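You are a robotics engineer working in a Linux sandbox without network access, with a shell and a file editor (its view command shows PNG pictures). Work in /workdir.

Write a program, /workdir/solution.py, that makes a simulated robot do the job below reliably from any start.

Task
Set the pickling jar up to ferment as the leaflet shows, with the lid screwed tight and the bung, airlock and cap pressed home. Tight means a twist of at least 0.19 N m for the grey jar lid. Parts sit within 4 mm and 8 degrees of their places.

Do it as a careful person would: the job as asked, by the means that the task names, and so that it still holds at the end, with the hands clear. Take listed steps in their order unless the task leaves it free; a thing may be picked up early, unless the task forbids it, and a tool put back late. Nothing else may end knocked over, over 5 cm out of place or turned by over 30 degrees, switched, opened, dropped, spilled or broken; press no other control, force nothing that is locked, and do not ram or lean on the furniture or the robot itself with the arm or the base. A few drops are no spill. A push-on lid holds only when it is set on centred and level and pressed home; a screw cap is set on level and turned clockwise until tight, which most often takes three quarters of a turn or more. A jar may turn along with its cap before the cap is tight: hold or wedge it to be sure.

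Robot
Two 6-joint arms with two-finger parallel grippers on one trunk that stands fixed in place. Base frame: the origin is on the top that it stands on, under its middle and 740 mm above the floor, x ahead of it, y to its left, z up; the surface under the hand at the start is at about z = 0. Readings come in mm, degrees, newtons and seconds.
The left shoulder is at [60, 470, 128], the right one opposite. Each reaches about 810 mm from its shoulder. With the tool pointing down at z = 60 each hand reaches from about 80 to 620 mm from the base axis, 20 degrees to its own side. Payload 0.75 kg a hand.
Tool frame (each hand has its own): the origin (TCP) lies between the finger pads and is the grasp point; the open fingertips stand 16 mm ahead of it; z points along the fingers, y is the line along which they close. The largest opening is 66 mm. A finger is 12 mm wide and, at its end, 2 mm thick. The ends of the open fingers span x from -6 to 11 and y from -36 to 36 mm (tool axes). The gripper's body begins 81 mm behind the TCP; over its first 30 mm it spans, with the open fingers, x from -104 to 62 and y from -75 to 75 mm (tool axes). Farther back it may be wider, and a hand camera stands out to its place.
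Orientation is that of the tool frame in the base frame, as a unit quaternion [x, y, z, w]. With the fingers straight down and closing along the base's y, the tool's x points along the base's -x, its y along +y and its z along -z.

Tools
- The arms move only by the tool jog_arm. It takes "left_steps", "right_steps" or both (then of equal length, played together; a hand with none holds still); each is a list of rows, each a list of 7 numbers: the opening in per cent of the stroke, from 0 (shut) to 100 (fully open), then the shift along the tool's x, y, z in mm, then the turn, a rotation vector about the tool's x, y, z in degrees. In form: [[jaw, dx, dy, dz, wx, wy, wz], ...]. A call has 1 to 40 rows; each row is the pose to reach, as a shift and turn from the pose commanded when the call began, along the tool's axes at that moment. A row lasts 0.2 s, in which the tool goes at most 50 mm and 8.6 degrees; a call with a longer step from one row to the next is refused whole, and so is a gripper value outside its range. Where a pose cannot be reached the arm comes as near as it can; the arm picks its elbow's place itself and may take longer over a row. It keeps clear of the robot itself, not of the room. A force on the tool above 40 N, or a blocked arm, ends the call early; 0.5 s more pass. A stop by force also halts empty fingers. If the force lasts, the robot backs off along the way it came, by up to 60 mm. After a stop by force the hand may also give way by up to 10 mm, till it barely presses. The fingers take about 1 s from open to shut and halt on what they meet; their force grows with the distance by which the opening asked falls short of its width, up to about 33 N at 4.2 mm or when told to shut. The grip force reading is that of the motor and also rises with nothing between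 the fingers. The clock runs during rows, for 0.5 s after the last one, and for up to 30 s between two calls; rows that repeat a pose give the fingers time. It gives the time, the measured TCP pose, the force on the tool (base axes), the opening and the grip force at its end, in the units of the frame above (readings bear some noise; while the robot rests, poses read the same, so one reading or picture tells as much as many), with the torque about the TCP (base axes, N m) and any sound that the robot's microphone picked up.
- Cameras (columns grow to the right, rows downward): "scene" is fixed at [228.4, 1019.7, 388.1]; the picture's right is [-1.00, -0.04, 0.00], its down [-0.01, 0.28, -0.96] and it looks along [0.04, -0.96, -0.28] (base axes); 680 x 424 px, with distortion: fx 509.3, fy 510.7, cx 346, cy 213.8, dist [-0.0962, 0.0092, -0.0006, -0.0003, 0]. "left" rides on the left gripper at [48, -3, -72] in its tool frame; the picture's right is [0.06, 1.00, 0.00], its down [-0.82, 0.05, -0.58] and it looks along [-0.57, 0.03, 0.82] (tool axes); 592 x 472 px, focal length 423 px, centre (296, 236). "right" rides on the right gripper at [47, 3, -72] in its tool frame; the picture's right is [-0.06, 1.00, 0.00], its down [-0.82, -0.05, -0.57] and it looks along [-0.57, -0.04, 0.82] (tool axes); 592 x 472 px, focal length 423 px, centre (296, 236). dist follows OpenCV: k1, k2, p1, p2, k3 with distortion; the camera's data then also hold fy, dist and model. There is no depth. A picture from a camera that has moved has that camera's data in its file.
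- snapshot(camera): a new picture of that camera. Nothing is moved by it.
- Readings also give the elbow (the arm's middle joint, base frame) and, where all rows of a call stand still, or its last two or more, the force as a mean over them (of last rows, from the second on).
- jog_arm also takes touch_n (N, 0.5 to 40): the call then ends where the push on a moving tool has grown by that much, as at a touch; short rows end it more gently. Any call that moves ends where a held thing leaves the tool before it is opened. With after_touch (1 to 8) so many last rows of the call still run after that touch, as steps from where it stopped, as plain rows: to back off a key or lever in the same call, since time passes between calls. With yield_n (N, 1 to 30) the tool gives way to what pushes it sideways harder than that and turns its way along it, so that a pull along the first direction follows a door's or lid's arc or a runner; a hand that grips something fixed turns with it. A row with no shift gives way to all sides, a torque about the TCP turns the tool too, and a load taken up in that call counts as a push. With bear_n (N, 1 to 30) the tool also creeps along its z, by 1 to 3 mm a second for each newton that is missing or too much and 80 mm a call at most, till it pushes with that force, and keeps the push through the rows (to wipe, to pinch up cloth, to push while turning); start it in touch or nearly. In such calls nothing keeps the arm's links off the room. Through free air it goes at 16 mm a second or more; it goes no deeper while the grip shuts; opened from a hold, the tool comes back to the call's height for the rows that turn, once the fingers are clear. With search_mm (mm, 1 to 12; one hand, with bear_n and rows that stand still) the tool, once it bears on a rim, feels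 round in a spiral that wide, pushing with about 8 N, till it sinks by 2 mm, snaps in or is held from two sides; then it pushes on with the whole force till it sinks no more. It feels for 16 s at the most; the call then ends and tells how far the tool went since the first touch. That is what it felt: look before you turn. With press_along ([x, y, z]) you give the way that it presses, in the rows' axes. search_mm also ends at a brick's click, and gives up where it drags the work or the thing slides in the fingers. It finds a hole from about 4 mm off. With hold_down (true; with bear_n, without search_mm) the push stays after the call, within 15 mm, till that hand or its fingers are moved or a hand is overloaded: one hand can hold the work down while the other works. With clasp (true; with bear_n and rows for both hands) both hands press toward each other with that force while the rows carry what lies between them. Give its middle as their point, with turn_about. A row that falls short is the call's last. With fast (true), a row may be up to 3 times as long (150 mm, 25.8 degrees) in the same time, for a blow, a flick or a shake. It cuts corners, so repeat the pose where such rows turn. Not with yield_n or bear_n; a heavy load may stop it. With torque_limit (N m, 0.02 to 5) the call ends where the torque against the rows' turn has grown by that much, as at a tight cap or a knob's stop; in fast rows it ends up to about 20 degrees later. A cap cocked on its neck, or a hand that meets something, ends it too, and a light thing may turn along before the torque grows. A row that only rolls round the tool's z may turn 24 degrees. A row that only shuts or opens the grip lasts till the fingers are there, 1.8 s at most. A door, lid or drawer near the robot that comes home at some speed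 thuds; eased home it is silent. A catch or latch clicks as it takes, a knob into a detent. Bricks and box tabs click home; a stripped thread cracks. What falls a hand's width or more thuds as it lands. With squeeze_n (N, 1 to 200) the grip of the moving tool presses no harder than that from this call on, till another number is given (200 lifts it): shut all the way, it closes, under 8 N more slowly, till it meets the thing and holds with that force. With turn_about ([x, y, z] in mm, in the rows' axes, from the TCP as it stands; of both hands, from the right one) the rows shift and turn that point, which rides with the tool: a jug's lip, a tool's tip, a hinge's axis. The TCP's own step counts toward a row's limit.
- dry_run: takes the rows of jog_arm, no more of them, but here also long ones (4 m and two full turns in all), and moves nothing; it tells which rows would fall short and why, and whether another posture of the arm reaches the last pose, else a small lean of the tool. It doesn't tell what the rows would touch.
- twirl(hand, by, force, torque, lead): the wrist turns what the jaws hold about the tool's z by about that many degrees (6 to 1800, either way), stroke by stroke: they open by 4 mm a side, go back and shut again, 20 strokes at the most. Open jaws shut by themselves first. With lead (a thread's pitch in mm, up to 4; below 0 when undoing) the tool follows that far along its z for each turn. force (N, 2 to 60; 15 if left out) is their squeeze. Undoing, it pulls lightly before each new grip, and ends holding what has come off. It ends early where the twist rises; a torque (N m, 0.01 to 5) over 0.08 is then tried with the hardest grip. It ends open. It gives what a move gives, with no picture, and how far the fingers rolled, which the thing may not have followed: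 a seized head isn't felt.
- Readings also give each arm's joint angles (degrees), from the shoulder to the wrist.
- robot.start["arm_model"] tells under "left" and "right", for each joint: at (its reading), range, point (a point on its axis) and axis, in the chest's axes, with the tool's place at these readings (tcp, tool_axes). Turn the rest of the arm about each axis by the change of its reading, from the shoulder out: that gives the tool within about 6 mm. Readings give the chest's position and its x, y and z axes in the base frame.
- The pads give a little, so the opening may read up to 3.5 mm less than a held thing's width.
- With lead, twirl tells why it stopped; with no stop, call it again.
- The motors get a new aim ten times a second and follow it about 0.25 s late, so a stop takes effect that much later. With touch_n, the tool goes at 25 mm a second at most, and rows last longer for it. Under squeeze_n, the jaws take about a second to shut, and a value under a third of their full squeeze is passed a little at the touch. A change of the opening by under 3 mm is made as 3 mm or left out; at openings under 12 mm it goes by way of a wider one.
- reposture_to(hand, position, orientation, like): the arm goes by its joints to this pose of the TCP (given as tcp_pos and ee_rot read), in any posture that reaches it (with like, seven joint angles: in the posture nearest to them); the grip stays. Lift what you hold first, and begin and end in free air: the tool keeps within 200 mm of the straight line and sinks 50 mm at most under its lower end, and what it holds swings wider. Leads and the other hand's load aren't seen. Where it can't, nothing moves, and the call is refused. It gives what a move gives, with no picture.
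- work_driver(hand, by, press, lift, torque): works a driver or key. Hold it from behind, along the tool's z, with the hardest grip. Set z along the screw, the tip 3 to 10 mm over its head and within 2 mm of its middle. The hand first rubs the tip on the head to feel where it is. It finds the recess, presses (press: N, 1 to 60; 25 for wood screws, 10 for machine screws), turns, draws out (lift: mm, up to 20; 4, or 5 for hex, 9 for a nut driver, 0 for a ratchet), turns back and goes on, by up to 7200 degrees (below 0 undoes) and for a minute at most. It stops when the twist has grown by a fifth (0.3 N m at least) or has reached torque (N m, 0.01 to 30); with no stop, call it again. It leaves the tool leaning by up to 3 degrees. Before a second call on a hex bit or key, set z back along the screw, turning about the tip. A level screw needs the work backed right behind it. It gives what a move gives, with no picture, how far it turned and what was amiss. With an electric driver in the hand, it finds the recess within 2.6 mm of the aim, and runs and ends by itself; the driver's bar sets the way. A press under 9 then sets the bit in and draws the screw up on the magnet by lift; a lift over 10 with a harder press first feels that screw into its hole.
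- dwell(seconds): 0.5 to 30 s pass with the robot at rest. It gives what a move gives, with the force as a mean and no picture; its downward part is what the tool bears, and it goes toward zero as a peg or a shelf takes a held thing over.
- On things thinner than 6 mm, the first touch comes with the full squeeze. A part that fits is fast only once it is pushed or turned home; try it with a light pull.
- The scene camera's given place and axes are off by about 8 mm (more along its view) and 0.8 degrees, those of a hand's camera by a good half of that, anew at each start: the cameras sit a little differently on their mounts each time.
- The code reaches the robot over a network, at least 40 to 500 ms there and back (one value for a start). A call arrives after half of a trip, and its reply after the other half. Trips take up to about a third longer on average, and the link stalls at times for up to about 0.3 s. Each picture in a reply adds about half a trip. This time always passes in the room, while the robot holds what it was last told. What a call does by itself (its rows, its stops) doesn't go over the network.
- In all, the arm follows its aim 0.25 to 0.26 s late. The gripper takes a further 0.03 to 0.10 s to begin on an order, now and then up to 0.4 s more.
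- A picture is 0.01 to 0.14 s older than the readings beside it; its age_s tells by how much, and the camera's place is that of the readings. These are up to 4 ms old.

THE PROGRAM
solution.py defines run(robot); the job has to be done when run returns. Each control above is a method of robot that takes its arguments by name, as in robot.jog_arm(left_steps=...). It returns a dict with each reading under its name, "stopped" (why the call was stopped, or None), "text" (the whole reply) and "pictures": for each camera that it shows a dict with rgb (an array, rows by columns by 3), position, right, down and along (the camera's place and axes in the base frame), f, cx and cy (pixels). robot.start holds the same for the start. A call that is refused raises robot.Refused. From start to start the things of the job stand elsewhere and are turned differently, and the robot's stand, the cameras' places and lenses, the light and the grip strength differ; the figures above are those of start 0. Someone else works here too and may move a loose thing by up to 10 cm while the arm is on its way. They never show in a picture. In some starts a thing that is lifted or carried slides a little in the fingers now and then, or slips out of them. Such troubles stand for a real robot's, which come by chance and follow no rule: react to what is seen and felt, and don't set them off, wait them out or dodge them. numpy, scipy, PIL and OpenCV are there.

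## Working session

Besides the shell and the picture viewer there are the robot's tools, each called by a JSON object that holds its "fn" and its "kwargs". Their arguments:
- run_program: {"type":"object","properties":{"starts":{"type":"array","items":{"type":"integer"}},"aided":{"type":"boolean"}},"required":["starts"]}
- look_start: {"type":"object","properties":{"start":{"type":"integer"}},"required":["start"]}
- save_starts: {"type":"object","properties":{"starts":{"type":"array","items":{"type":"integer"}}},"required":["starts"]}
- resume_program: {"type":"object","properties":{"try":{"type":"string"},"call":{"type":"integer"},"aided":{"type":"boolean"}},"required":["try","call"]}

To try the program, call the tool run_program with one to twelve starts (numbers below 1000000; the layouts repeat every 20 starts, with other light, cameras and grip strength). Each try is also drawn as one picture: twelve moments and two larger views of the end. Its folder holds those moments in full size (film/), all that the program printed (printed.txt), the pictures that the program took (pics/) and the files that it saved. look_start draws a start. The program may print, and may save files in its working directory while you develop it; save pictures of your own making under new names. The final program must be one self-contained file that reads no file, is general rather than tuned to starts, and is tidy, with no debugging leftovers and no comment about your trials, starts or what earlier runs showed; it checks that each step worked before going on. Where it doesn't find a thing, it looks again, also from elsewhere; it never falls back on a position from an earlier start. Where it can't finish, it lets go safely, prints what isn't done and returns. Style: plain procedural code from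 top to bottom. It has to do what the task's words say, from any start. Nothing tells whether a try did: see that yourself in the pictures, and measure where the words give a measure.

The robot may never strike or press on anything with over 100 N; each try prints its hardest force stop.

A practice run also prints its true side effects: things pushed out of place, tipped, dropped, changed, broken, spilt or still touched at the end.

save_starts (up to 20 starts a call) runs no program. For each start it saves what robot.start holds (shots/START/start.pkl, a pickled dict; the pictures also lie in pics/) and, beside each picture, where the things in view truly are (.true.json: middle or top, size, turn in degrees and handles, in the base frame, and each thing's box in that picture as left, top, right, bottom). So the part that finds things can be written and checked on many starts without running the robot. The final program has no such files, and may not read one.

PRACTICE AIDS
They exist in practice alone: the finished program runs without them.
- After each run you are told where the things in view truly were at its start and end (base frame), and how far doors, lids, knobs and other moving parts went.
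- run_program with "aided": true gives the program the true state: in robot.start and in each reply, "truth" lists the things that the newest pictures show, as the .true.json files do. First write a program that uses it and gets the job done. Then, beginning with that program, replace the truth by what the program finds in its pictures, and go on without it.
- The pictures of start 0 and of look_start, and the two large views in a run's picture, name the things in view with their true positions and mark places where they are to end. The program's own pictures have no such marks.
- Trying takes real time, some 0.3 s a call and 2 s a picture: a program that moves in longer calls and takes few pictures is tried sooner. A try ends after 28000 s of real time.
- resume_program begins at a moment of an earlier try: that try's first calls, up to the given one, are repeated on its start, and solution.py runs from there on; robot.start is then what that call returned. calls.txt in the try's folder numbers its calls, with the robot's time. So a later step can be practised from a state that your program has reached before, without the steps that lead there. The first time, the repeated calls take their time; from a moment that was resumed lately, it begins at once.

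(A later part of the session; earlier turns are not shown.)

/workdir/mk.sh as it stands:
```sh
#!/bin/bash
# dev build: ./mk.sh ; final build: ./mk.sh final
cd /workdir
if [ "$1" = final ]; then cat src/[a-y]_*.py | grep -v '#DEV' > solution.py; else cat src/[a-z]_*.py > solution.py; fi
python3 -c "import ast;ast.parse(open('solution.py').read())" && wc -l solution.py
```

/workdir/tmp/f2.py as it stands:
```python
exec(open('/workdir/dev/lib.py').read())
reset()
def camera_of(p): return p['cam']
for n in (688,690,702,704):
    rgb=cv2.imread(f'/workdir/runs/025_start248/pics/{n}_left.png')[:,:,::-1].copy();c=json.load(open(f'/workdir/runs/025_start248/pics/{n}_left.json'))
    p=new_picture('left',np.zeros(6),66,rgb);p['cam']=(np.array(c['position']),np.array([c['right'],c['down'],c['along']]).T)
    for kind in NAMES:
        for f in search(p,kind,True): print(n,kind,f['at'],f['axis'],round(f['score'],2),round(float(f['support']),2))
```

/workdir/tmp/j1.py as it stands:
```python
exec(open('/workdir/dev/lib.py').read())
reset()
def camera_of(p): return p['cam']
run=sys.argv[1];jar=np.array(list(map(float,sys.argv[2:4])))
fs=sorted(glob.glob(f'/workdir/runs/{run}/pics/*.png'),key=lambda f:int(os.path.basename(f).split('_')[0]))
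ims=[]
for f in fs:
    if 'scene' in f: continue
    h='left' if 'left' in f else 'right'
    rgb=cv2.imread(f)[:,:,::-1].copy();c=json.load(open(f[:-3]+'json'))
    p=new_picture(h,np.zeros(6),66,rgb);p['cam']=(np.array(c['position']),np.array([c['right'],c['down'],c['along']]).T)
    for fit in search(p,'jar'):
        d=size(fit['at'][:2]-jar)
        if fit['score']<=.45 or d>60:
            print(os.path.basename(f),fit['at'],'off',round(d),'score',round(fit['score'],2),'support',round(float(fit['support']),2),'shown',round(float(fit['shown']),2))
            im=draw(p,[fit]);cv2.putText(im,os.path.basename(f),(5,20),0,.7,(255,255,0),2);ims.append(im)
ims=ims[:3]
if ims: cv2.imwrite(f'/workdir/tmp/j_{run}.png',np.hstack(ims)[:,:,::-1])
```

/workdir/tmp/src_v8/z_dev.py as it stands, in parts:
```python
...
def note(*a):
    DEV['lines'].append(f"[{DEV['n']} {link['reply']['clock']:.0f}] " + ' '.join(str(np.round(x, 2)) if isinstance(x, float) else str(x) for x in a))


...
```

View /workdir/tmp/show.png

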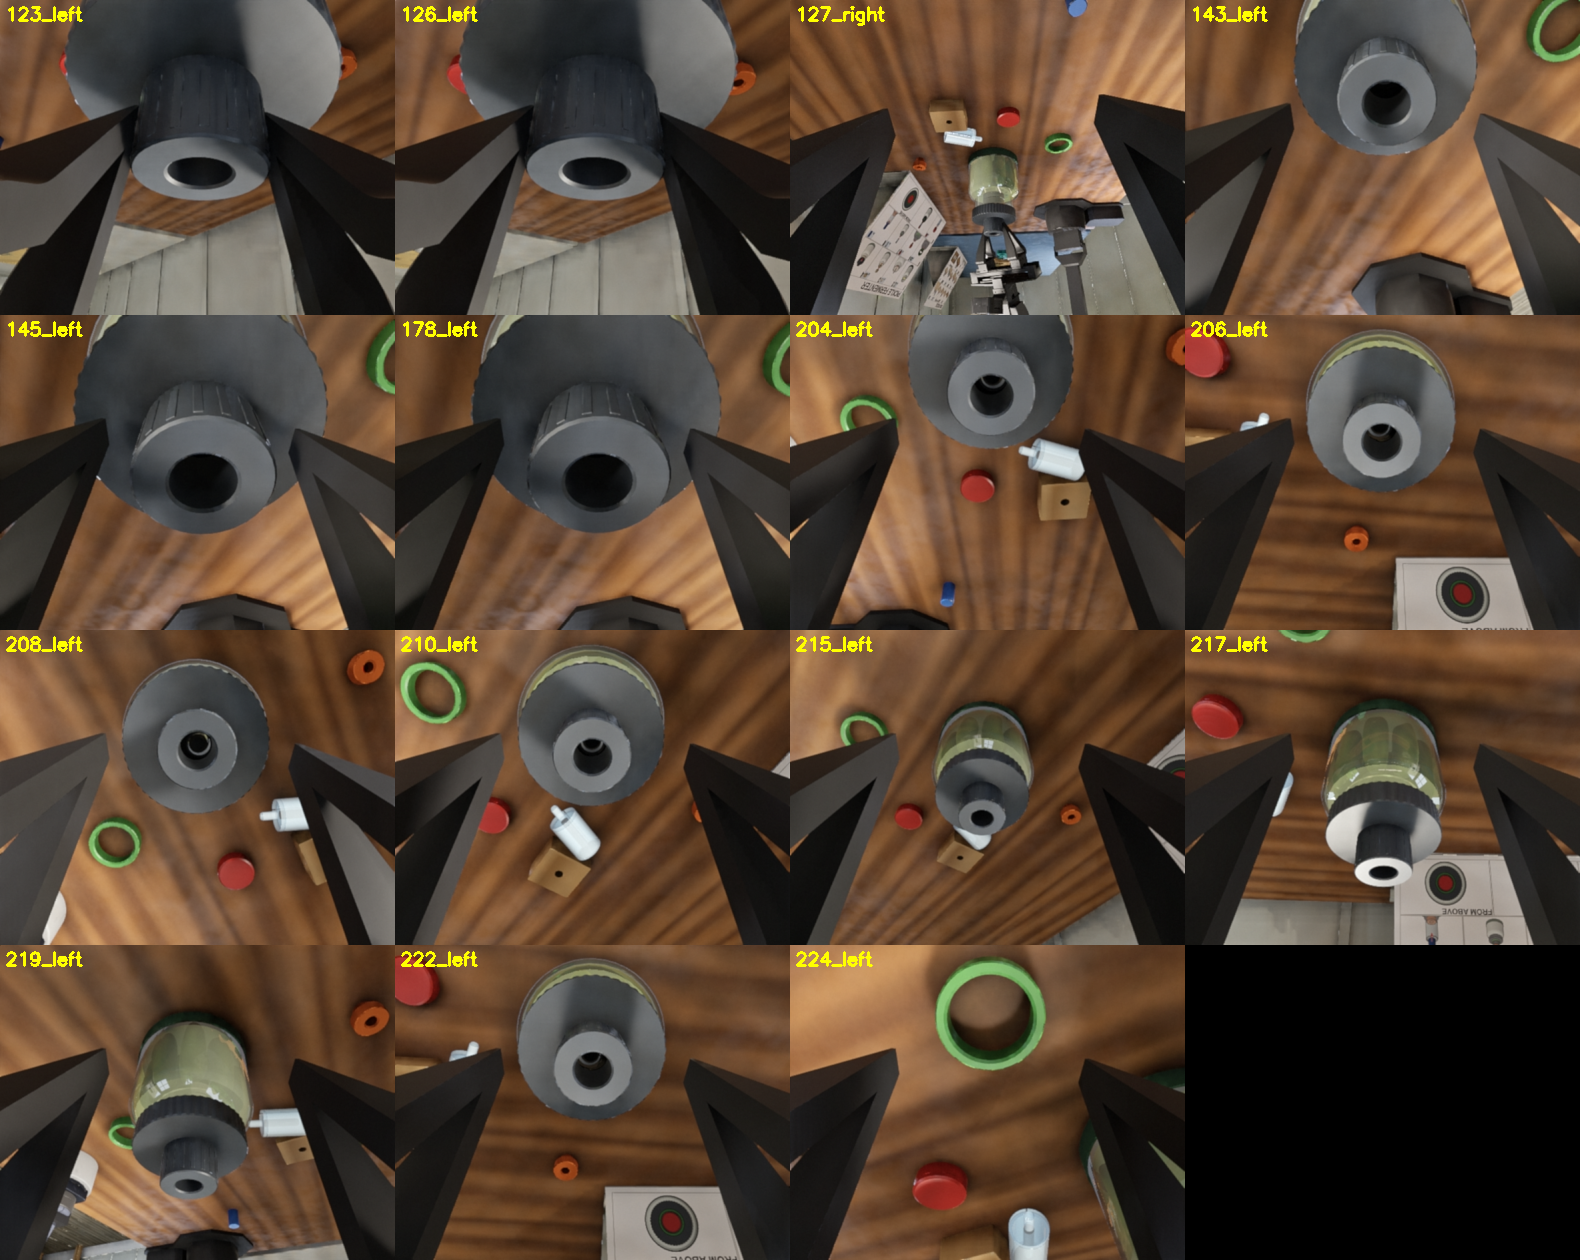

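```bash
cd /workdir; ./mk.sh final; awk 'length>120' solution.py | wc -l; grep -c "DEV\|note(" solution.py; python3 tmp/j1.py 026_start255 407 117 | head -3; python3 tmp/f2.py | grep float; rm -rf tmp/src_v9; cp -r src tmp/src_v9; cp solution.py tmp/solution_v9.py; md5sum solution.py
```

```text
1901 solution.py
0
0
688 float [116.65  43.3   25.32] [0.83 0.5  0.25] 0.73 0.89
690 float [115.42  40.6   24.01] [-0.  0.  1.] 0.7 0.91
702 float [105.66  34.96  21.5 ] [-0. -0. -1.] 0.54 0.76
704 float [103.07  48.27  24.38] [-0. -0. -1.] 0.45 0.86
6bf2c32a222e46d725de009a66c209e2  solution.py
```

{"fn": "run_program", "kwargs": {"starts": [255,259,260,261,262,263,264,265,266,267]}}

```text
start 255: the program ran to its end; ended at 835 s after 442 calls; force stops 3, the hardest at 40 N; side effects: none; picture: runs/027_start255/film.png
truly, at the start (base frame, mm): pickling jar middle [407.0, 117.0, 63.0], turned 93.0 degrees; white press plate middle [183.0, 189.0, 18.0], turned 69.0 degrees; stoneware weight middle [213.0, 77.0, 8.0], turned 154.0 degrees; stoneware weight middle [256.0, 390.0, 8.0], turned -21.0 degrees; green batch collar middle [255.0, 304.0, 8.0], turned 6.0 degrees; blue float middle [547.0, -96.0, 17.0], turned 34.0 degrees; grey jar lid middle [285.0, -316.0, 25.0], turned -138.0 degrees; orange rubber bung middle [102.0, -38.0, 12.0], turned -148.0 degrees; clear airlock middle [306.0, 43.0, 18.0], turned -92.0 degrees; red airlock cap middle [275.0, -167.0, 8.0], turned -138.0 degrees; leaflet middle [591.0, 316.0, 133.0], turned -92.0 degrees
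truly, at the end (base frame, mm): pickling jar middle [408.0, 117.0, 63.0], turned 93.0 degrees; white press plate middle [408.0, 116.0, 106.0], turned 84.0 degrees; stoneware weight middle [409.0, 115.0, 100.0], turned -37.0 degrees; green batch collar middle [408.0, 117.0, 138.0], turned 6.0 degrees; blue float middle [407.0, 117.0, 209.0], turned 96.0 degrees; grey jar lid middle [408.0, 117.0, 135.0], turned 106.0 degrees; orange rubber bung middle [408.0, 117.0, 161.0], turned -97.0 degrees; clear airlock middle [408.0, 117.0, 192.0], turned -139.0 degrees; red airlock cap middle [408.0, 117.0, 226.0], turned -112.0 degrees; leaflet middle [591.0, 316.0, 133.0], turned -92.0 degrees
second weight: the second weight is not where it was
bung: the bung has not snapped in
bung: the bung has not snapped in
The fermenter is set up.

start 259: the program ran to its end; ended at 541 s after 378 calls; force stops 1, the hardest at 40 N; side effects: none; picture: runs/027_start259/film.png
truly, at the start (base frame, mm): pickling jar middle [367.0, 137.0, 63.0], turned -76.0 degrees; white press plate middle [223.0, 208.0, 18.0], turned 82.0 degrees; stoneware weight middle [359.0, 273.0, 8.0], turned -13.0 degrees; stoneware weight middle [181.0, 103.0, 8.0], turned 106.0 degrees; green batch collar middle [256.0, 373.0, 8.0], turned 97.0 degrees; blue float middle [578.0, 20.0, 17.0], turned -113.0 degrees; grey jar lid middle [252.0, -16.0, 25.0], turned 88.0 degrees; orange rubber bung middle [195.0, -180.0, 12.0], turned -34.0 degrees; clear airlock middle [147.0, -106.0, 18.0], turned 141.0 degrees; red airlock cap middle [444.0, -257.0, 8.0], turned 165.0 degrees; leaflet middle [575.0, 501.0, 133.0], turned -89.0 degrees
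truly, at the end (base frame, mm): pickling jar middle [367.0, 138.0, 63.0], turned -76.0 degrees; white press plate middle [368.0, 136.0, 106.0], turned 81.0 degrees; stoneware weight middle [368.0, 136.0, 100.0], turned -44.0 degrees; green batch collar middle [367.0, 138.0, 138.0], turned 82.0 degrees; blue float middle [368.0, 138.0, 209.0], turned -100.0 degrees; grey jar lid middle [367.0, 138.0, 135.0], turned -90.0 degrees; orange rubber bung middle [367.0, 138.0, 161.0], turned -5.0 degrees; clear airlock middle [367.0, 138.0, 192.0], turned 42.0 degrees; red airlock cap middle [367.0, 138.0, 226.0], turned -120.0 degrees; leaflet middle [575.0, 501.0, 133.0], turned -89.0 degrees
The fermenter is set up.

start 260: the program ran to its end; ended at 696 s after 419 calls; force stops 0; side effects: none; picture: runs/027_start260/film.png
truly, at the start (base frame, mm): pickling jar middle [193.0, -58.0, 63.0], turned -125.0 degrees; white press plate middle [176.0, 158.0, 18.0], turned 108.0 degrees; stoneware weight middle [184.0, 353.0, 8.0], turned 118.0 degrees; stoneware weight middle [385.0, 418.0, 8.0], turned 0.0 degrees; green batch collar middle [406.0, 259.0, 8.0], turned -139.0 degrees; blue float middle [359.0, 82.0, 17.0], turned -22.0 degrees; grey jar lid middle [514.0, -74.0, 25.0], turned -166.0 degrees; orange rubber bung middle [367.0, -273.0, 12.0], turned -130.0 degrees; clear airlock middle [307.0, 20.0, 18.0], turned -46.0 degrees; red airlock cap middle [265.0, -244.0, 8.0], turned -18.0 degrees; leaflet middle [630.0, 323.0, 133.0], turned -94.0 degrees
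truly, at the end (base frame, mm): pickling jar middle [194.0, -58.0, 63.0], turned -125.0 degrees; white press plate middle [194.0, -58.0, 106.0], turned 113.0 degrees; stoneware weight middle [194.0, -58.0, 100.0], turned -54.0 degrees; green batch collar middle [193.0, -59.0, 138.0], turned 176.0 degrees; blue float middle [194.0, -59.0, 209.0], turned -3.0 degrees; grey jar lid middle [194.0, -58.0, 135.0], turned 24.0 degrees; orange rubber bung middle [194.0, -58.0, 161.0], turned -81.0 degrees; clear airlock middle [194.0, -58.0, 192.0], turned 30.0 degrees; red airlock cap middle [194.0, -58.0, 226.0], turned 9.0 degrees; leaflet middle [630.0, 323.0, 133.0], turned -94.0 degrees
second weight: the move was stopped (the pose is out of reach)
second weight: the move was stopped (the pose is out of reach)
The fermenter is set up.

start 261: the program ran to its end; ended at 602 s after 384 calls; force stops 0; side effects: none; picture: runs/027_start261/film.png
truly, at the start (base frame, mm): pickling jar middle [166.0, -29.0, 63.0], turned 177.0 degrees; stoneware weight middle [63.0, 198.0, 8.0], turned -91.0 degrees; stoneware weight middle [203.0, 380.0, 8.0], turned -137.0 degrees; green batch collar middle [214.0, 248.0, 8.0], turned 164.0 degrees; blue float middle [77.0, -216.0, 17.0], turned 165.0 degrees; grey jar lid middle [367.0, 3.0, 25.0], turned -10.0 degrees; orange rubber bung middle [221.0, -300.0, 12.0], turned -77.0 degrees; clear airlock middle [212.0, -155.0, 18.0], turned -104.0 degrees; red airlock cap middle [469.0, -113.0, 8.0], turned -102.0 degrees; leaflet middle [559.0, 315.0, 133.0], turned -91.0 degrees
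truly, at the end (base frame, mm): pickling jar middle [165.0, -30.0, 63.0], turned 177.0 degrees; white press plate middle [165.0, -31.0, 106.0], turned 10.0 degrees; stoneware weight middle [164.0, -30.0, 100.0], turned 177.0 degrees; green batch collar middle [165.0, -30.0, 138.0], turned 134.0 degrees; blue float middle [166.0, -29.0, 209.0], turned 149.0 degrees; grey jar lid middle [165.0, -30.0, 135.0], turned 170.0 degrees; orange rubber bung middle [165.0, -30.0, 161.0], turned -47.0 degrees; clear airlock middle [165.0, -30.0, 192.0], turned -6.0 degrees; red airlock cap middle [165.0, -30.0, 226.0], turned -72.0 degrees; leaflet middle [559.0, 315.0, 133.0], turned -91.0 degrees
first weight: the move was stopped (the pose is out of reach)
lid: the lid is not where it was
The fermenter is set up.

start 262: the program ran to its end; ended at 612 s after 414 calls; force stops 0; side effects: none; picture: runs/027_start262/film.png
truly, at the start (base frame, mm): pickling jar middle [309.0, 3.0, 63.0], turned 105.0 degrees; white press plate middle [110.0, 148.0, 18.0], turned 64.0 degrees; stoneware weight middle [349.0, 422.0, 8.0], turned -38.0 degrees; stoneware weight middle [265.0, 414.0, 8.0], turned 63.0 degrees; green batch collar middle [280.0, 213.0, 8.0], turned 98.0 degrees; blue float middle [194.0, -37.0, 17.0], turned 109.0 degrees; grey jar lid middle [484.0, -5.0, 25.0], turned 27.0 degrees; orange rubber bung middle [363.0, -166.0, 12.0], turned 74.0 degrees; clear airlock middle [506.0, 191.0, 18.0], turned 160.0 degrees; red airlock cap middle [369.0, 135.0, 8.0], turned -105.0 degrees; leaflet middle [539.0, 473.0, 133.0], turned -103.0 degrees
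truly, at the end (base frame, mm): pickling jar middle [308.0, 4.0, 63.0], turned 103.0 degrees; white press plate middle [308.0, 3.0, 106.0], turned 77.0 degrees; stoneware weight middle [308.0, 3.0, 100.0], turned -94.0 degrees; green batch collar middle [307.0, 4.0, 138.0], turned 83.0 degrees; blue float middle [308.0, 4.0, 209.0], turned 89.0 degrees; grey jar lid middle [308.0, 4.0, 135.0], turned -152.0 degrees; orange rubber bung middle [308.0, 4.0, 161.0], turned 84.0 degrees; clear airlock middle [308.0, 4.0, 192.0], turned 45.0 degrees; red airlock cap middle [308.0, 4.0, 226.0], turned -89.0 degrees; leaflet middle [539.0, 473.0, 133.0], turned -103.0 degrees
first weight: the move was stopped (stopped in row 1 (left hand): the held thing left the tool; the commanded pose is now the measured one)
lid: the lid is not where it was
The fermenter is set up.

start 263: the program ran to its end; ended at 500 s after 345 calls; force stops 0; side effects: none; picture: runs/027_start263/film.png
truly, at the start (base frame, mm): pickling jar middle [141.0, -3.0, 63.0], turned -82.0 degrees; white press plate middle [198.0, 187.0, 18.0], turned 3.0 degrees; stoneware weight middle [494.0, 6.0, 8.0], turned 90.0 degrees; stoneware weight middle [327.0, 246.0, 8.0], turned 70.0 degrees; green batch collar middle [220.0, 382.0, 8.0], turned -68.0 degrees; grey jar lid middle [326.0, -276.0, 25.0], turned -4.0 degrees; orange rubber bung middle [288.0, 72.0, 12.0], turned -175.0 degrees; clear airlock middle [200.0, -237.0, 18.0], turned 31.0 degrees; red airlock cap middle [346.0, 3.0, 8.0], turned -51.0 degrees; leaflet middle [574.0, 315.0, 133.0], turned -91.0 degrees
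truly, at the end (base frame, mm): pickling jar middle [140.0, -4.0, 63.0], turned -81.0 degrees; white press plate middle [140.0, -5.0, 106.0], turned -11.0 degrees; stoneware weight middle [142.0, -4.0, 100.0], turned 25.0 degrees; green batch collar middle [140.0, -5.0, 138.0], turned -113.0 degrees; blue float middle [141.0, -5.0, 209.0], turned 108.0 degrees; grey jar lid middle [140.0, -4.0, 135.0], turned -153.0 degrees; orange rubber bung middle [140.0, -4.0, 161.0], turned 172.0 degrees; clear airlock middle [140.0, -4.0, 192.0], turned -12.0 degrees; red airlock cap middle [140.0, -4.0, 226.0], turned -36.0 degrees; leaflet middle [574.0, 315.0, 133.0], turned -91.0 degrees
The fermenter is set up.

start 264: the program ran to its end; ended at 743 s after 384 calls; force stops 0; side effects: none; picture: runs/027_start264/film.png
truly, at the start (base frame, mm): pickling jar middle [344.0, 35.0, 63.0], turned 112.0 degrees; white press plate middle [234.0, 376.0, 18.0], turned 148.0 degrees; stoneware weight middle [287.0, 203.0, 8.0], turned -161.0 degrees; stoneware weight middle [407.0, 209.0, 8.0], turned 104.0 degrees; green batch collar middle [188.0, 60.0, 8.0], turned 104.0 degrees; blue float middle [574.0, -166.0, 17.0], turned -16.0 degrees; grey jar lid middle [165.0, -142.0, 25.0], turned -39.0 degrees; orange rubber bung middle [468.0, -299.0, 12.0], turned 55.0 degrees; clear airlock middle [241.0, -313.0, 18.0], turned -77.0 degrees; red airlock cap middle [483.0, -42.0, 8.0], turned 161.0 degrees; leaflet middle [610.0, 252.0, 133.0], turned -103.0 degrees
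truly, at the end (base frame, mm): pickling jar middle [344.0, 36.0, 63.0], turned 112.0 degrees; white press plate middle [344.0, 34.0, 106.0], turned 99.0 degrees; stoneware weight middle [343.0, 34.0, 100.0], turned -162.0 degrees; green batch collar middle [344.0, 36.0, 138.0], turned 119.0 degrees; blue float middle [344.0, 36.0, 209.0], turned 1.0 degrees; grey jar lid middle [344.0, 36.0, 135.0], turned 155.0 degrees; orange rubber bung middle [344.0, 36.0, 161.0], turned 37.0 degrees; clear airlock middle [344.0, 36.0, 192.0], turned -126.0 degrees; red airlock cap middle [344.0, 36.0, 226.0], turned 161.0 degrees; leaflet middle [610.0, 252.0, 133.0], turned -103.0 degrees
bung: the bung is not where it was
The fermenter is set up.

start 265: the program ran to its end; ended at 681 s after 439 calls; force stops 1, the hardest at 40 N; side effects: none; picture: runs/027_start265/film.png
truly, at the start (base frame, mm): pickling jar middle [162.0, -132.0, 63.0], turned -178.0 degrees; white press plate middle [237.0, 83.0, 18.0], turned -39.0 degrees; stoneware weight middle [271.0, 272.0, 8.0], turned 145.0 degrees; stoneware weight middle [31.0, 99.0, 8.0], turned 20.0 degrees; green batch collar middle [418.0, 186.0, 8.0], turned -72.0 degrees; blue float middle [305.0, -178.0, 17.0], turned 172.0 degrees; grey jar lid middle [396.0, -77.0, 25.0], turned 135.0 degrees; orange rubber bung middle [279.0, -100.0, 12.0], turned 68.0 degrees; clear airlock middle [123.0, 47.0, 18.0], turned -26.0 degrees; red airlock cap middle [408.0, 38.0, 8.0], turned -53.0 degrees; leaflet middle [597.0, 254.0, 133.0], turned -91.0 degrees
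truly, at the end (base frame, mm): pickling jar middle [162.0, -133.0, 63.0], turned -178.0 degrees; white press plate middle [163.0, -132.0, 106.0], turned 21.0 degrees; stoneware weight middle [163.0, -132.0, 100.0], turned 137.0 degrees; green batch collar middle [162.0, -134.0, 138.0], turned -12.0 degrees; blue float middle [164.0, -132.0, 209.0], turned -170.0 degrees; grey jar lid middle [162.0, -133.0, 135.0], turned -15.0 degrees; orange rubber bung middle [162.0, -133.0, 161.0], turned 84.0 degrees; clear airlock middle [162.0, -133.0, 192.0], turned 168.0 degrees; red airlock cap middle [162.0, -133.0, 226.0], turned -30.0 degrees; leaflet middle [597.0, 254.0, 133.0], turned -91.0 degrees
first weight: the move was stopped (stopped in row 5 (right hand): the held thing left the tool; the commanded pose is now the measured one)
float: the float is not where it was
The fermenter is set up.

start 266: the program ran to its end; ended at 754 s after 512 calls; force stops 0; side effects: none; picture: runs/027_start266/film.png
truly, at the start (base frame, mm): pickling jar middle [584.0, -114.0, 63.0], turned -121.0 degrees; white press plate middle [218.0, 232.0, 18.0], turned -155.0 degrees; stoneware weight middle [493.0, 86.0, 8.0], turned 7.0 degrees; stoneware weight middle [450.0, 222.0, 8.0], turned -130.0 degrees; green batch collar middle [349.0, 125.0, 8.0], turned -56.0 degrees; blue float middle [329.0, -92.0, 17.0], turned 94.0 degrees; grey jar lid middle [154.0, -117.0, 25.0], turned -161.0 degrees; orange rubber bung middle [275.0, -167.0, 12.0], turned 49.0 degrees; clear airlock middle [244.0, 85.0, 18.0], turned -33.0 degrees; red airlock cap middle [375.0, -16.0, 8.0], turned 42.0 degrees; leaflet middle [611.0, 357.0, 133.0], turned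 -90.0 degrees
truly, at the end (base frame, mm): pickling jar middle [631.0, -143.0, 63.0], turned -122.0 degrees; white press plate middle [629.0, -144.0, 106.0], turned 102.0 degrees; stoneware weight middle [629.0, -143.0, 100.0], turned 159.0 degrees; green batch collar middle [631.0, -144.0, 138.0], turned -101.0 degrees; blue float middle [632.0, -143.0, 209.0], turned 172.0 degrees; grey jar lid middle [631.0, -143.0, 135.0], turned -133.0 degrees; orange rubber bung middle [631.0, -143.0, 161.0], turned -84.0 degrees; clear airlock middle [631.0, -143.0, 192.0], turned -153.0 degrees; red airlock cap middle [631.0, -143.0, 226.0], turned 86.0 degrees; leaflet middle [611.0, 357.0, 133.0], turned -90.0 degrees
plate: the jar has been moved
The fermenter is set up.

start 267: the program ran to its end; ended at 630 s after 410 calls; force stops 1, the hardest at 40 N; side effects: none; picture: runs/027_start267/film.png
truly, at the start (base frame, mm): pickling jar middle [266.0, -40.0, 63.0], turned -19.0 degrees; white press plate middle [218.0, 137.0, 18.0], turned -23.0 degrees; stoneware weight middle [172.0, 243.0, 8.0], turned 28.0 degrees; stoneware weight middle [364.0, 386.0, 8.0], turned 120.0 degrees; green batch collar middle [339.0, 271.0, 8.0], turned 146.0 degrees; blue float middle [183.0, -316.0, 17.0], turned 101.0 degrees; grey jar lid middle [152.0, -214.0, 25.0], turned 31.0 degrees; orange rubber bung middle [491.0, -233.0, 12.0], turned 114.0 degrees; clear airlock middle [512.0, 52.0, 18.0], turned -57.0 degrees; red airlock cap middle [452.0, -39.0, 8.0], turned 81.0 degrees; leaflet middle [548.0, 343.0, 133.0], turned -84.0 degrees
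truly, at the end (base frame, mm): pickling jar middle [266.0, -40.0, 63.0], turned -19.0 degrees; white press plate middle [265.0, -40.0, 106.0], turned -22.0 degrees; stoneware weight middle [265.0, -40.0, 100.0], turned 60.0 degrees; green batch collar middle [265.0, -40.0, 138.0], turned 157.0 degrees; blue float middle [267.0, -40.0, 209.0], turned 101.0 degrees; grey jar lid middle [266.0, -40.0, 135.0], turned -150.0 degrees; orange rubber bung middle [266.0, -40.0, 161.0], turned 150.0 degrees; clear airlock middle [266.0, -40.0, 192.0], turned 113.0 degrees; red airlock cap middle [266.0, -40.0, 226.0], turned 87.0 degrees; leaflet middle [548.0, 343.0, 133.0], turned -84.0 degrees
bung: the bung is not where it was
The fermenter is set up.
```

```bash
cd /workdir; ./mk.sh; cat dev/short.py; cat dev/presses.py
```

```text
2011 solution.py
exec(open('/workdir/dev/lib.py').read())
import collections
keys=collections.Counter()
for f in sorted(glob.glob(f'/workdir/runs/{sys.argv[1]}*/dev.pkl')):
    try: D=pickle.load(open(f,'rb'))
    except Exception as e: print(f,e); continue
    k=0
    for i,e in enumerate(D['log']):
        r=e['reply']
        for key in r:
            keys[key]+=1
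            if 'out of reach' in key:
                h=key.split()[0]
                k+=1
                if k<=4: print(f.split('/')[-2],i,h,r[h+'_tcp_pos'],readq(r,h).round(0),r[key][:110])
    if k>4: print('   ...',k)
print(keys)
exec(open('/workdir/dev/lib.py').read())
import re
reset()
for run in sorted(glob.glob(f'runs/{sys.argv[1]}_start*')):
    if not os.path.exists(run+'/dev.pkl'): continue
    L=open(run+'/notes.txt').read().split('\n')
    if not any(' press ' in l for l in L): continue
    D=pickle.load(open(run+'/dev.pkl','rb'))
    print(run)
    out=None
    for l in L:
        m=re.match(r'\[(\d+) \d+\] press (\w+) (\S+) (\S+)',l)
        if m:
            if out: print(out)
            h=m[2];out=f' {h[0]} t{float(m[4]):.0f}';p0=None;continue
        m=re.match(r'\[(\d+) \d+\] +(lower|bear) ',l)
        if m and out and (m[2]=='bear' or re.search('lower (0|-\d) ',l)):
            r=D['log'][int(m[1])]['reply'];q=readq(r,h);P,F=nominal_pose(h,q);tip=P+16*F[:,2]
            rad=unit((P-SHOULDER[h])*[1,1,0]);tan=np.cross(UP,rad)
            if p0 is None: p0=tip
            d=tip-p0;f=np.array(r[h+'_contact_force'])
            if m[2]=='bear' or f[2]>7: out+=f" |{m[2][0]} {d@rad:.0f},{d@tan:.0f},{d[2]:.1f} F{f@rad:.0f},{f[2]:.0f}"+(' STOP' if 'stopped' in l else '')
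        if out and 'snap' in l and '>>' in l: out+=' SNAP'
        if out and 'TROUBLE' in l: out+=' FAIL'+l.split()[4][:4]
    print(out)
```

{"fn": "run_program", "kwargs": {"starts": [255,260,261,246], "aided": true}}

```text
start 255: the program ran to its end; ended at 751 s after 401 calls; force stops 0; side effects: none; picture: runs/028_start255/film.png
truly, at the start (base frame, mm): pickling jar middle [407.0, 117.0, 63.0], turned 93.0 degrees; white press plate middle [183.0, 189.0, 18.0], turned 69.0 degrees; stoneware weight middle [213.0, 77.0, 8.0], turned 154.0 degrees; stoneware weight middle [256.0, 390.0, 8.0], turned -21.0 degrees; green batch collar middle [255.0, 304.0, 8.0], turned 6.0 degrees; blue float middle [547.0, -96.0, 17.0], turned 34.0 degrees; grey jar lid middle [285.0, -316.0, 25.0], turned -138.0 degrees; orange rubber bung middle [102.0, -38.0, 12.0], turned -148.0 degrees; clear airlock middle [306.0, 43.0, 18.0], turned -92.0 degrees; red airlock cap middle [275.0, -167.0, 8.0], turned -138.0 degrees; leaflet middle [591.0, 316.0, 133.0], turned -92.0 degrees
truly, at the end (base frame, mm): pickling jar middle [371.0, 180.0, 63.0], turned 91.0 degrees; white press plate middle [373.0, 179.0, 106.0], turned 99.0 degrees; stoneware weight middle [372.0, 179.0, 100.0], turned -177.0 degrees; green batch collar middle [372.0, 179.0, 138.0], turned 5.0 degrees; blue float middle [373.0, 181.0, 209.0], turned 93.0 degrees; grey jar lid middle [371.0, 180.0, 135.0], turned 118.0 degrees; orange rubber bung middle [371.0, 180.0, 161.0], turned -100.0 degrees; clear airlock middle [371.0, 180.0, 192.0], turned -118.0 degrees; red airlock cap middle [371.0, 180.0, 226.0], turned -108.0 degrees; leaflet middle [591.0, 316.0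, 133.0], turned -92.0 degrees
plate: the jar has been moved
The fermenter is set up.
1785s real, cpu 54

start 260: the program ran to its end; ended at 701 s after 424 calls; force stops 0; side effects: none; picture: runs/028_start260/film.png
truly, at the start (base frame, mm): pickling jar middle [193.0, -58.0, 63.0], turned -125.0 degrees; white press plate middle [176.0, 158.0, 18.0], turned 108.0 degrees; stoneware weight middle [184.0, 353.0, 8.0], turned 118.0 degrees; stoneware weight middle [385.0, 418.0, 8.0], turned 0.0 degrees; green batch collar middle [406.0, 259.0, 8.0], turned -139.0 degrees; blue float middle [359.0, 82.0, 17.0], turned -22.0 degrees; grey jar lid middle [514.0, -74.0, 25.0], turned -166.0 degrees; orange rubber bung middle [367.0, -273.0, 12.0], turned -130.0 degrees; clear airlock middle [307.0, 20.0, 18.0], turned -46.0 degrees; red airlock cap middle [265.0, -244.0, 8.0], turned -18.0 degrees; leaflet middle [630.0, 323.0, 133.0], turned -94.0 degrees
truly, at the end (base frame, mm): pickling jar middle [194.0, -59.0, 63.0], turned -126.0 degrees; white press plate middle [194.0, -58.0, 106.0], turned 113.0 degrees; stoneware weight middle [193.0, -59.0, 100.0], turned -61.0 degrees; green batch collar middle [193.0, -60.0, 138.0], turned 177.0 degrees; blue float middle [194.0, -60.0, 209.0], turned -3.0 degrees; grey jar lid middle [194.0, -59.0, 135.0], turned 23.0 degrees; orange rubber bung middle [194.0, -59.0, 161.0], turned -83.0 degrees; clear airlock middle [194.0, -59.0, 192.0], turned 30.0 degrees; red airlock cap middle [194.0, -59.0, 226.0], turned 13.0 degrees; leaflet middle [630.0, 323.0, 133.0], turned -94.0 degrees
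second weight: the move was stopped (the pose is out of reach)
second weight: the move was stopped (the pose is out of reach)
The fermenter is set up.
1689s real, cpu 63

start 261: the program ran to its end; ended at 702 s after 437 calls; force stops 0; side effects: none; picture: runs/028_start261/film.png
truly, at the start (base frame, mm): pickling jar middle [166.0, -29.0, 63.0], turned 177.0 degrees; stoneware weight middle [63.0, 198.0, 8.0], turned -91.0 degrees; stoneware weight middle [203.0, 380.0, 8.0], turned -137.0 degrees; green batch collar middle [214.0, 248.0, 8.0], turned 164.0 degrees; blue float middle [77.0, -216.0, 17.0], turned 165.0 degrees; grey jar lid middle [367.0, 3.0, 25.0], turned -10.0 degrees; orange rubber bung middle [221.0, -300.0, 12.0], turned -77.0 degrees; clear airlock middle [212.0, -155.0, 18.0], turned -104.0 degrees; red airlock cap middle [469.0, -113.0, 8.0], turned -102.0 degrees; leaflet middle [559.0, 315.0, 133.0], turned -91.0 degrees
truly, at the end (base frame, mm): pickling jar middle [166.0, -29.0, 63.0], turned 176.0 degrees; white press plate middle [165.0, -30.0, 106.0], turned 6.0 degrees; stoneware weight middle [164.0, -31.0, 100.0], turned -123.0 degrees; green batch collar middle [166.0, -30.0, 138.0], turned 149.0 degrees; blue float middle [168.0, -29.0, 209.0], turned 131.0 degrees; grey jar lid middle [166.0, -29.0, 135.0], turned -175.0 degrees; orange rubber bung middle [166.0, -29.0, 161.0], turned -46.0 degrees; clear airlock middle [166.0, -29.0, 192.0], turned -22.0 degrees; red airlock cap middle [166.0, -29.0, 226.0], turned -72.0 degrees; leaflet middle [559.0, 315.0, 133.0], turned -91.0 degrees
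first weight: the move was stopped (stopped in row 5 (left hand): the held thing left the tool; the commanded pose is now the measured one)
first weight: the move was stopped (the pose is out of reach)
first weight: the move was stopped (the pose is out of reach)
float: the float is not where it was
The fermenter is set up.
1623s real, cpu 57

start 246: the program ran to its end; ended at 713 s after 500 calls; force stops 0; side effects: none; picture: runs/028_start246/film.png
truly, at the start (base frame, mm): pickling jar middle [584.0, -114.0, 63.0], turned -121.0 degrees; white press plate middle [218.0, 232.0, 18.0], turned -155.0 degrees; stoneware weight middle [493.0, 86.0, 8.0], turned 7.0 degrees; stoneware weight middle [450.0, 222.0, 8.0], turned -130.0 degrees; green batch collar middle [349.0, 125.0, 8.0], turned -56.0 degrees; blue float middle [329.0, -92.0, 17.0], turned 94.0 degrees; grey jar lid middle [154.0, -117.0, 25.0], turned -161.0 degrees; orange rubber bung middle [275.0, -167.0, 12.0], turned 49.0 degrees; clear airlock middle [244.0, 85.0, 18.0], turned -33.0 degrees; red airlock cap middle [375.0, -16.0, 8.0], turned 42.0 degrees; leaflet middle [611.0, 357.0, 133.0], turned -90.0 degrees
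truly, at the end (base frame, mm): pickling jar middle [584.0, -114.0, 63.0], turned -121.0 degrees; white press plate middle [584.0, -115.0, 106.0], turned 114.0 degrees; stoneware weight middle [582.0, -114.0, 100.0], turned 138.0 degrees; green batch collar middle [583.0, -115.0, 138.0], turned -86.0 degrees; blue float middle [582.0, -113.0, 209.0], turned 176.0 degrees; grey jar lid middle [584.0, -114.0, 135.0], turned 105.0 degrees; orange rubber bung middle [584.0, -114.0, 161.0], turned 141.0 degrees; clear airlock middle [584.0, -114.0, 192.0], turned -166.0 degrees; red airlock cap middle [584.0, -114.0, 226.0], turned 84.0 degrees; leaflet middle [611.0, 357.0, 133.0], turned -90.0 degrees
lid: the lid is not between the fingers
The fermenter is set up.
1781s real, cpu 58
```

```bash
cd /workdir; ./mk.sh final; md5sum solution.py tmp/solution_v9.py; python3 dev/short.py 028 | cut -c1-260 | head -12; python3 dev/presses.py 028 | cut -c1-260; for s in 260 261; do grep -B7 -A1 "TROUBLE the move was stopped (the pose" runs/028_start$s/notes.txt | cut -c1-170; echo ----; done
```

```text
1901 solution.py
6bf2c32a222e46d725de009a66c209e2  solution.py
6bf2c32a222e46d725de009a66c209e2  tmp/solution_v9.py
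028_start260 75 left [184.1, 355.8, 33.6] [-46. -18. 150.   3.  54.  42.] row 4 (row 4: the arm would meet the robot's body; short by 9.0 mm and 0.0 degrees)
028_start260 96 left [184.8, 354.6, 28.6] [-38. -17. 150.  -5.  53. -34.] row 4 (row 4: the arm would meet the robot's body; short by 3.0 mm and 0.0 degrees)
028_start261 84 left [201.9, 383.3, 41.4] [-36. -20. 150.   5.  56.  37.] row 2 (row 2: the arm would meet the robot's body; short by 4.0 mm and 0.0 degrees)
028_start261 105 left [205.9, 388.9, 42.3] [-16. -15. 147. -12.  61. 141.] row 2 (row 2: the arm would meet the robot's body; short by 6.0 mm and 0.0 degrees)
Counter({'stopped': 1766, 'truth': 1766, 'png': 1766, 'clock': 1337, 'left_tcp_pos': 1337, 'left_ee_rot': 1337, 'left_contact_force': 1337, 'left_ft_torque': 1337, 'left_opening': 1337, 'left_gripper_force': 1337, 'left_joint angles': 1337, 'left_elbow': 1337,
runs/028_start246
 r t35 |l 0,0,0.0 F3,8 |b -2,0,-1.0 F9,15 SNAP |b -2,0,-1.4 F2,18
 r t40 |b -4,-1,-1.5 F-8,7 |b -4,-0,-1.5 F-1,19 SNAP |b -4,-0,-1.5 F0,27
 r t40 |l 1,0,-0.6 F-4,8 |b -1,0,-0.3 F-4,7 SNAP |b -1,1,-1.3 F13,21
runs/028_start255
 l t0 |l 0,0,-1.2 F-0,7 |b 0,0,-1.4 F5,14 |b -0,0,-1.5 F8,21 SNAP |b -0,0,-2.9 F11,25
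 l t0 |b -0,-1,-2.9 F3,13 |b -1,-1,-3.4 F5,21 SNAP |b -1,-1,-4.2 F7,26
 l t0 |b -2,1,-2.9 F-2,6 |b -2,1,-3.1 F3,16 SNAP |b -1,1,-4.3 F8,26
runs/028_start260
 r t0 |l -0,0,-2.4 F5,16 |b -1,-0,-2.4 F7,16 |b -1,-0,-2.5 F7,22 SNAP |b -2,-0,-3.4 F11,28
 r t0 |b -1,1,-3.2 F-3,7 |b -1,1,-3.5 F5,22 SNAP |b -1,0,-4.6 F8,28
 r t0 |l 1,-0,-1.1 F1,8 |b -0,-0,-1.2 F11,19 |b -0,0,-1.3 F10,23 SNAP |b -0,1,-2.3 F11,31
runs/028_start261
 r t0 |l 0,-0,-2.6 F-0,10 |b -1,-0,-2.6 F-2,8 |b -1,-0,-2.9 F4,18 SNAP |b -1,0,-3.7 F12,27
 r t5 |l 1,2,-2.7 F5,16 |b -3,2,-2.8 F-4,8 |b -3,2,-3.3 F4,22 SNAP |b -2,2,-3.7 F6,21 FAILfloa
 r t-5 |b -1,1,-1.4 F-2,6 SNAP |b -1,1,-2.3 F1,12
[67 137]    down base [-0.  -0.4  2.2] tilt [-0.2  0.3] F [0.8, -3.2, 2.1] Mz 0.01 open 45.6
[70 140]    look l plate:0.96/0.9[-1.1  0.4 -0.5] first :0.93/0.9[-1.4  0.2  1.2]
[70 140]    seated first weight 0.0 0.92622954 [ 0.2 -0.1  1.1]
[70 140] placed first weight mine [-0.6 -1.3 99.6] true [([-1.0, -1.0, 100.0], 0, -60.0)] jar [193.0, -58.0, 63.0] -125.0
[70 140] plan second weight left 10 -5.0 -90.0 150.0 1.08 None
[72 146]    look l second:0.98/1.0[0.2 0.4 1.2]
[74 147]    look l second:0.96/1.0[-0.2  0.8  0.7]
[76 150] TROUBLE the move was stopped (the pose is out of reach)
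[82 160]    look r jar:0.98/1.0[ 1.  -1.6  7.5] plate:0.93/0.9[-1.1 -1.2  2.8] first :0.75/0.9[-0.6 -1.7  3.3]
--
[89 180]    look l 
[89 180] found second weight [187.7 350.8   7.5] [0. 0. 1.]
[91 183]    look l second:0.97/1.0[-1.2  0.4  1.6]
[91 183]    poses [([-0.0, 0.0, 1.0], 0.93, 0.97), ([0.9, 0.5, -0.1], 0.47, 0.3), ([-0.9, -0.5, 0.1], 0.46, 0.36), ([-0.3, -0.9, 0.2], 0.45, 0.3), ([-0.9, -0.5, 0.1], 0.4
[91 183] plan second weight left 10 -5.0 0.0 60.0 0.96 None
[93 187]    look l second:0.95/1.0[-0.3  0.8  1.6]
[95 188]    look l second:0.99/1.0[-0.2  0.2  0.5]
[97 191] TROUBLE the move was stopped (the pose is out of reach)
[103 203]    look r jar:1.00/1.0[-0.5 -2.3  8. ] plate:0.91/0.9[-1.1 -3.   0.6] first :0.77/0.9[-1.9 -2.7  0.3]
----
[77 145]    look l 
[77 145] found first weight [203.4 380.3   7.5] [0. 0. 1.]
[79 149]    look l first :0.93/1.0[-0.  -0.1  0.4]
[79 149]    poses [([-0.0, 0.0, 1.0], 0.92, 0.92), ([-0.5, -0.9, -0.0], 0.46, 0.35), ([0.5, 0.8, -0.1], 0.46, 0.32), ([0.0, 1.0, -0.1], 0.48, 0.24), ([0.5, 0.8, -0.1], 0.
[79 149] plan first weight left 10 -5.0 -75.0 -165.0 0.77 None
[81 153]    look l first :0.84/1.0[0.2 0.5 0.8]
[83 155]    look l first :0.95/1.0[-0.3  0.7  0.3]
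[85 157] TROUBLE the move was stopped (the pose is out of reach)
[91 167]    look r jar:1.00/1.0[-0.5 -2.   5.6] plate:0.96/1.0[-0.7 -3.2 -0.3]
--
[98 188]    look l 
[98 188] found first weight [203.5 380.1   7.5] [0. 0. 1.]
[100 192]    look l first :0.93/1.0[-0.1 -0.1  1.4]
[100 192]    poses [([-0.0, 0.0, 1.0], 0.93, 0.93), ([0.5, 0.9, -0.2], 0.46, 0.29), ([-0.5, -0.8, -0.0], 0.46, 0.31), ([1.0, -0.2, 0.0], 0.47, 0.36), ([-0.5, -0.8, -0.0],
[100 192] plan first weight left 10 15.0 -150.0 -165.0 3.1 None
[102 199]    look l first :0.85/1.0[0.9 0.8 0.7]
[104 200]    look l first :0.95/1.0[0.3 0.2 0.8]
[106 203] TROUBLE the move was stopped (the pose is out of reach)
[112 212]    look r jar:0.98/1.0[-0.3 -1.   4.3] plate:0.94/1.0[-1.  -2.5 -0.2]
----/workdir/dev/presses.py:17: SyntaxWarning: invalid escape sequence '\d'
  if m and out and (m[2]=='bear' or re.search('lower (0|-\d) ',l)):
```

```bash
cd /workdir && md5sum solution.py && wc -l solution.py && ls && ls runs 2>/dev/null | tail -5; grep -n "def strain" -A45 src/d_clearance.py
```

```text
6bf2c32a222e46d725de009a66c209e2  solution.py
1901 solution.py
dev
mk.sh
pics
runs
shots
solution.py
src
start0
tmp
027_start267
028_start246
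028_start255
028_start260
028_start261
86:def strain(hand, q):
87-    """How awkward a posture is: 0 when easy, infinite when out of range."""
88-    span = size(chain(hand, q)[0][4] - SHOULDER[hand])
89-    cost = 2 * ramp(span, 560, LONGEST_SPAN) ** 2 + (q[..., 3] / 60) ** 2 + 2 * ramp(-q[..., 4], -40, -12)
90-    cost = cost + ramp(q[..., 4], 110, 122) + ramp(abs(q[..., 5]), 140, 170)
91-    return np.where((span < LONGEST_SPAN) & np.all((q > JOINT_LOW) & (q < JOINT_HIGH), -1), cost, np.inf)
92-
93-
```

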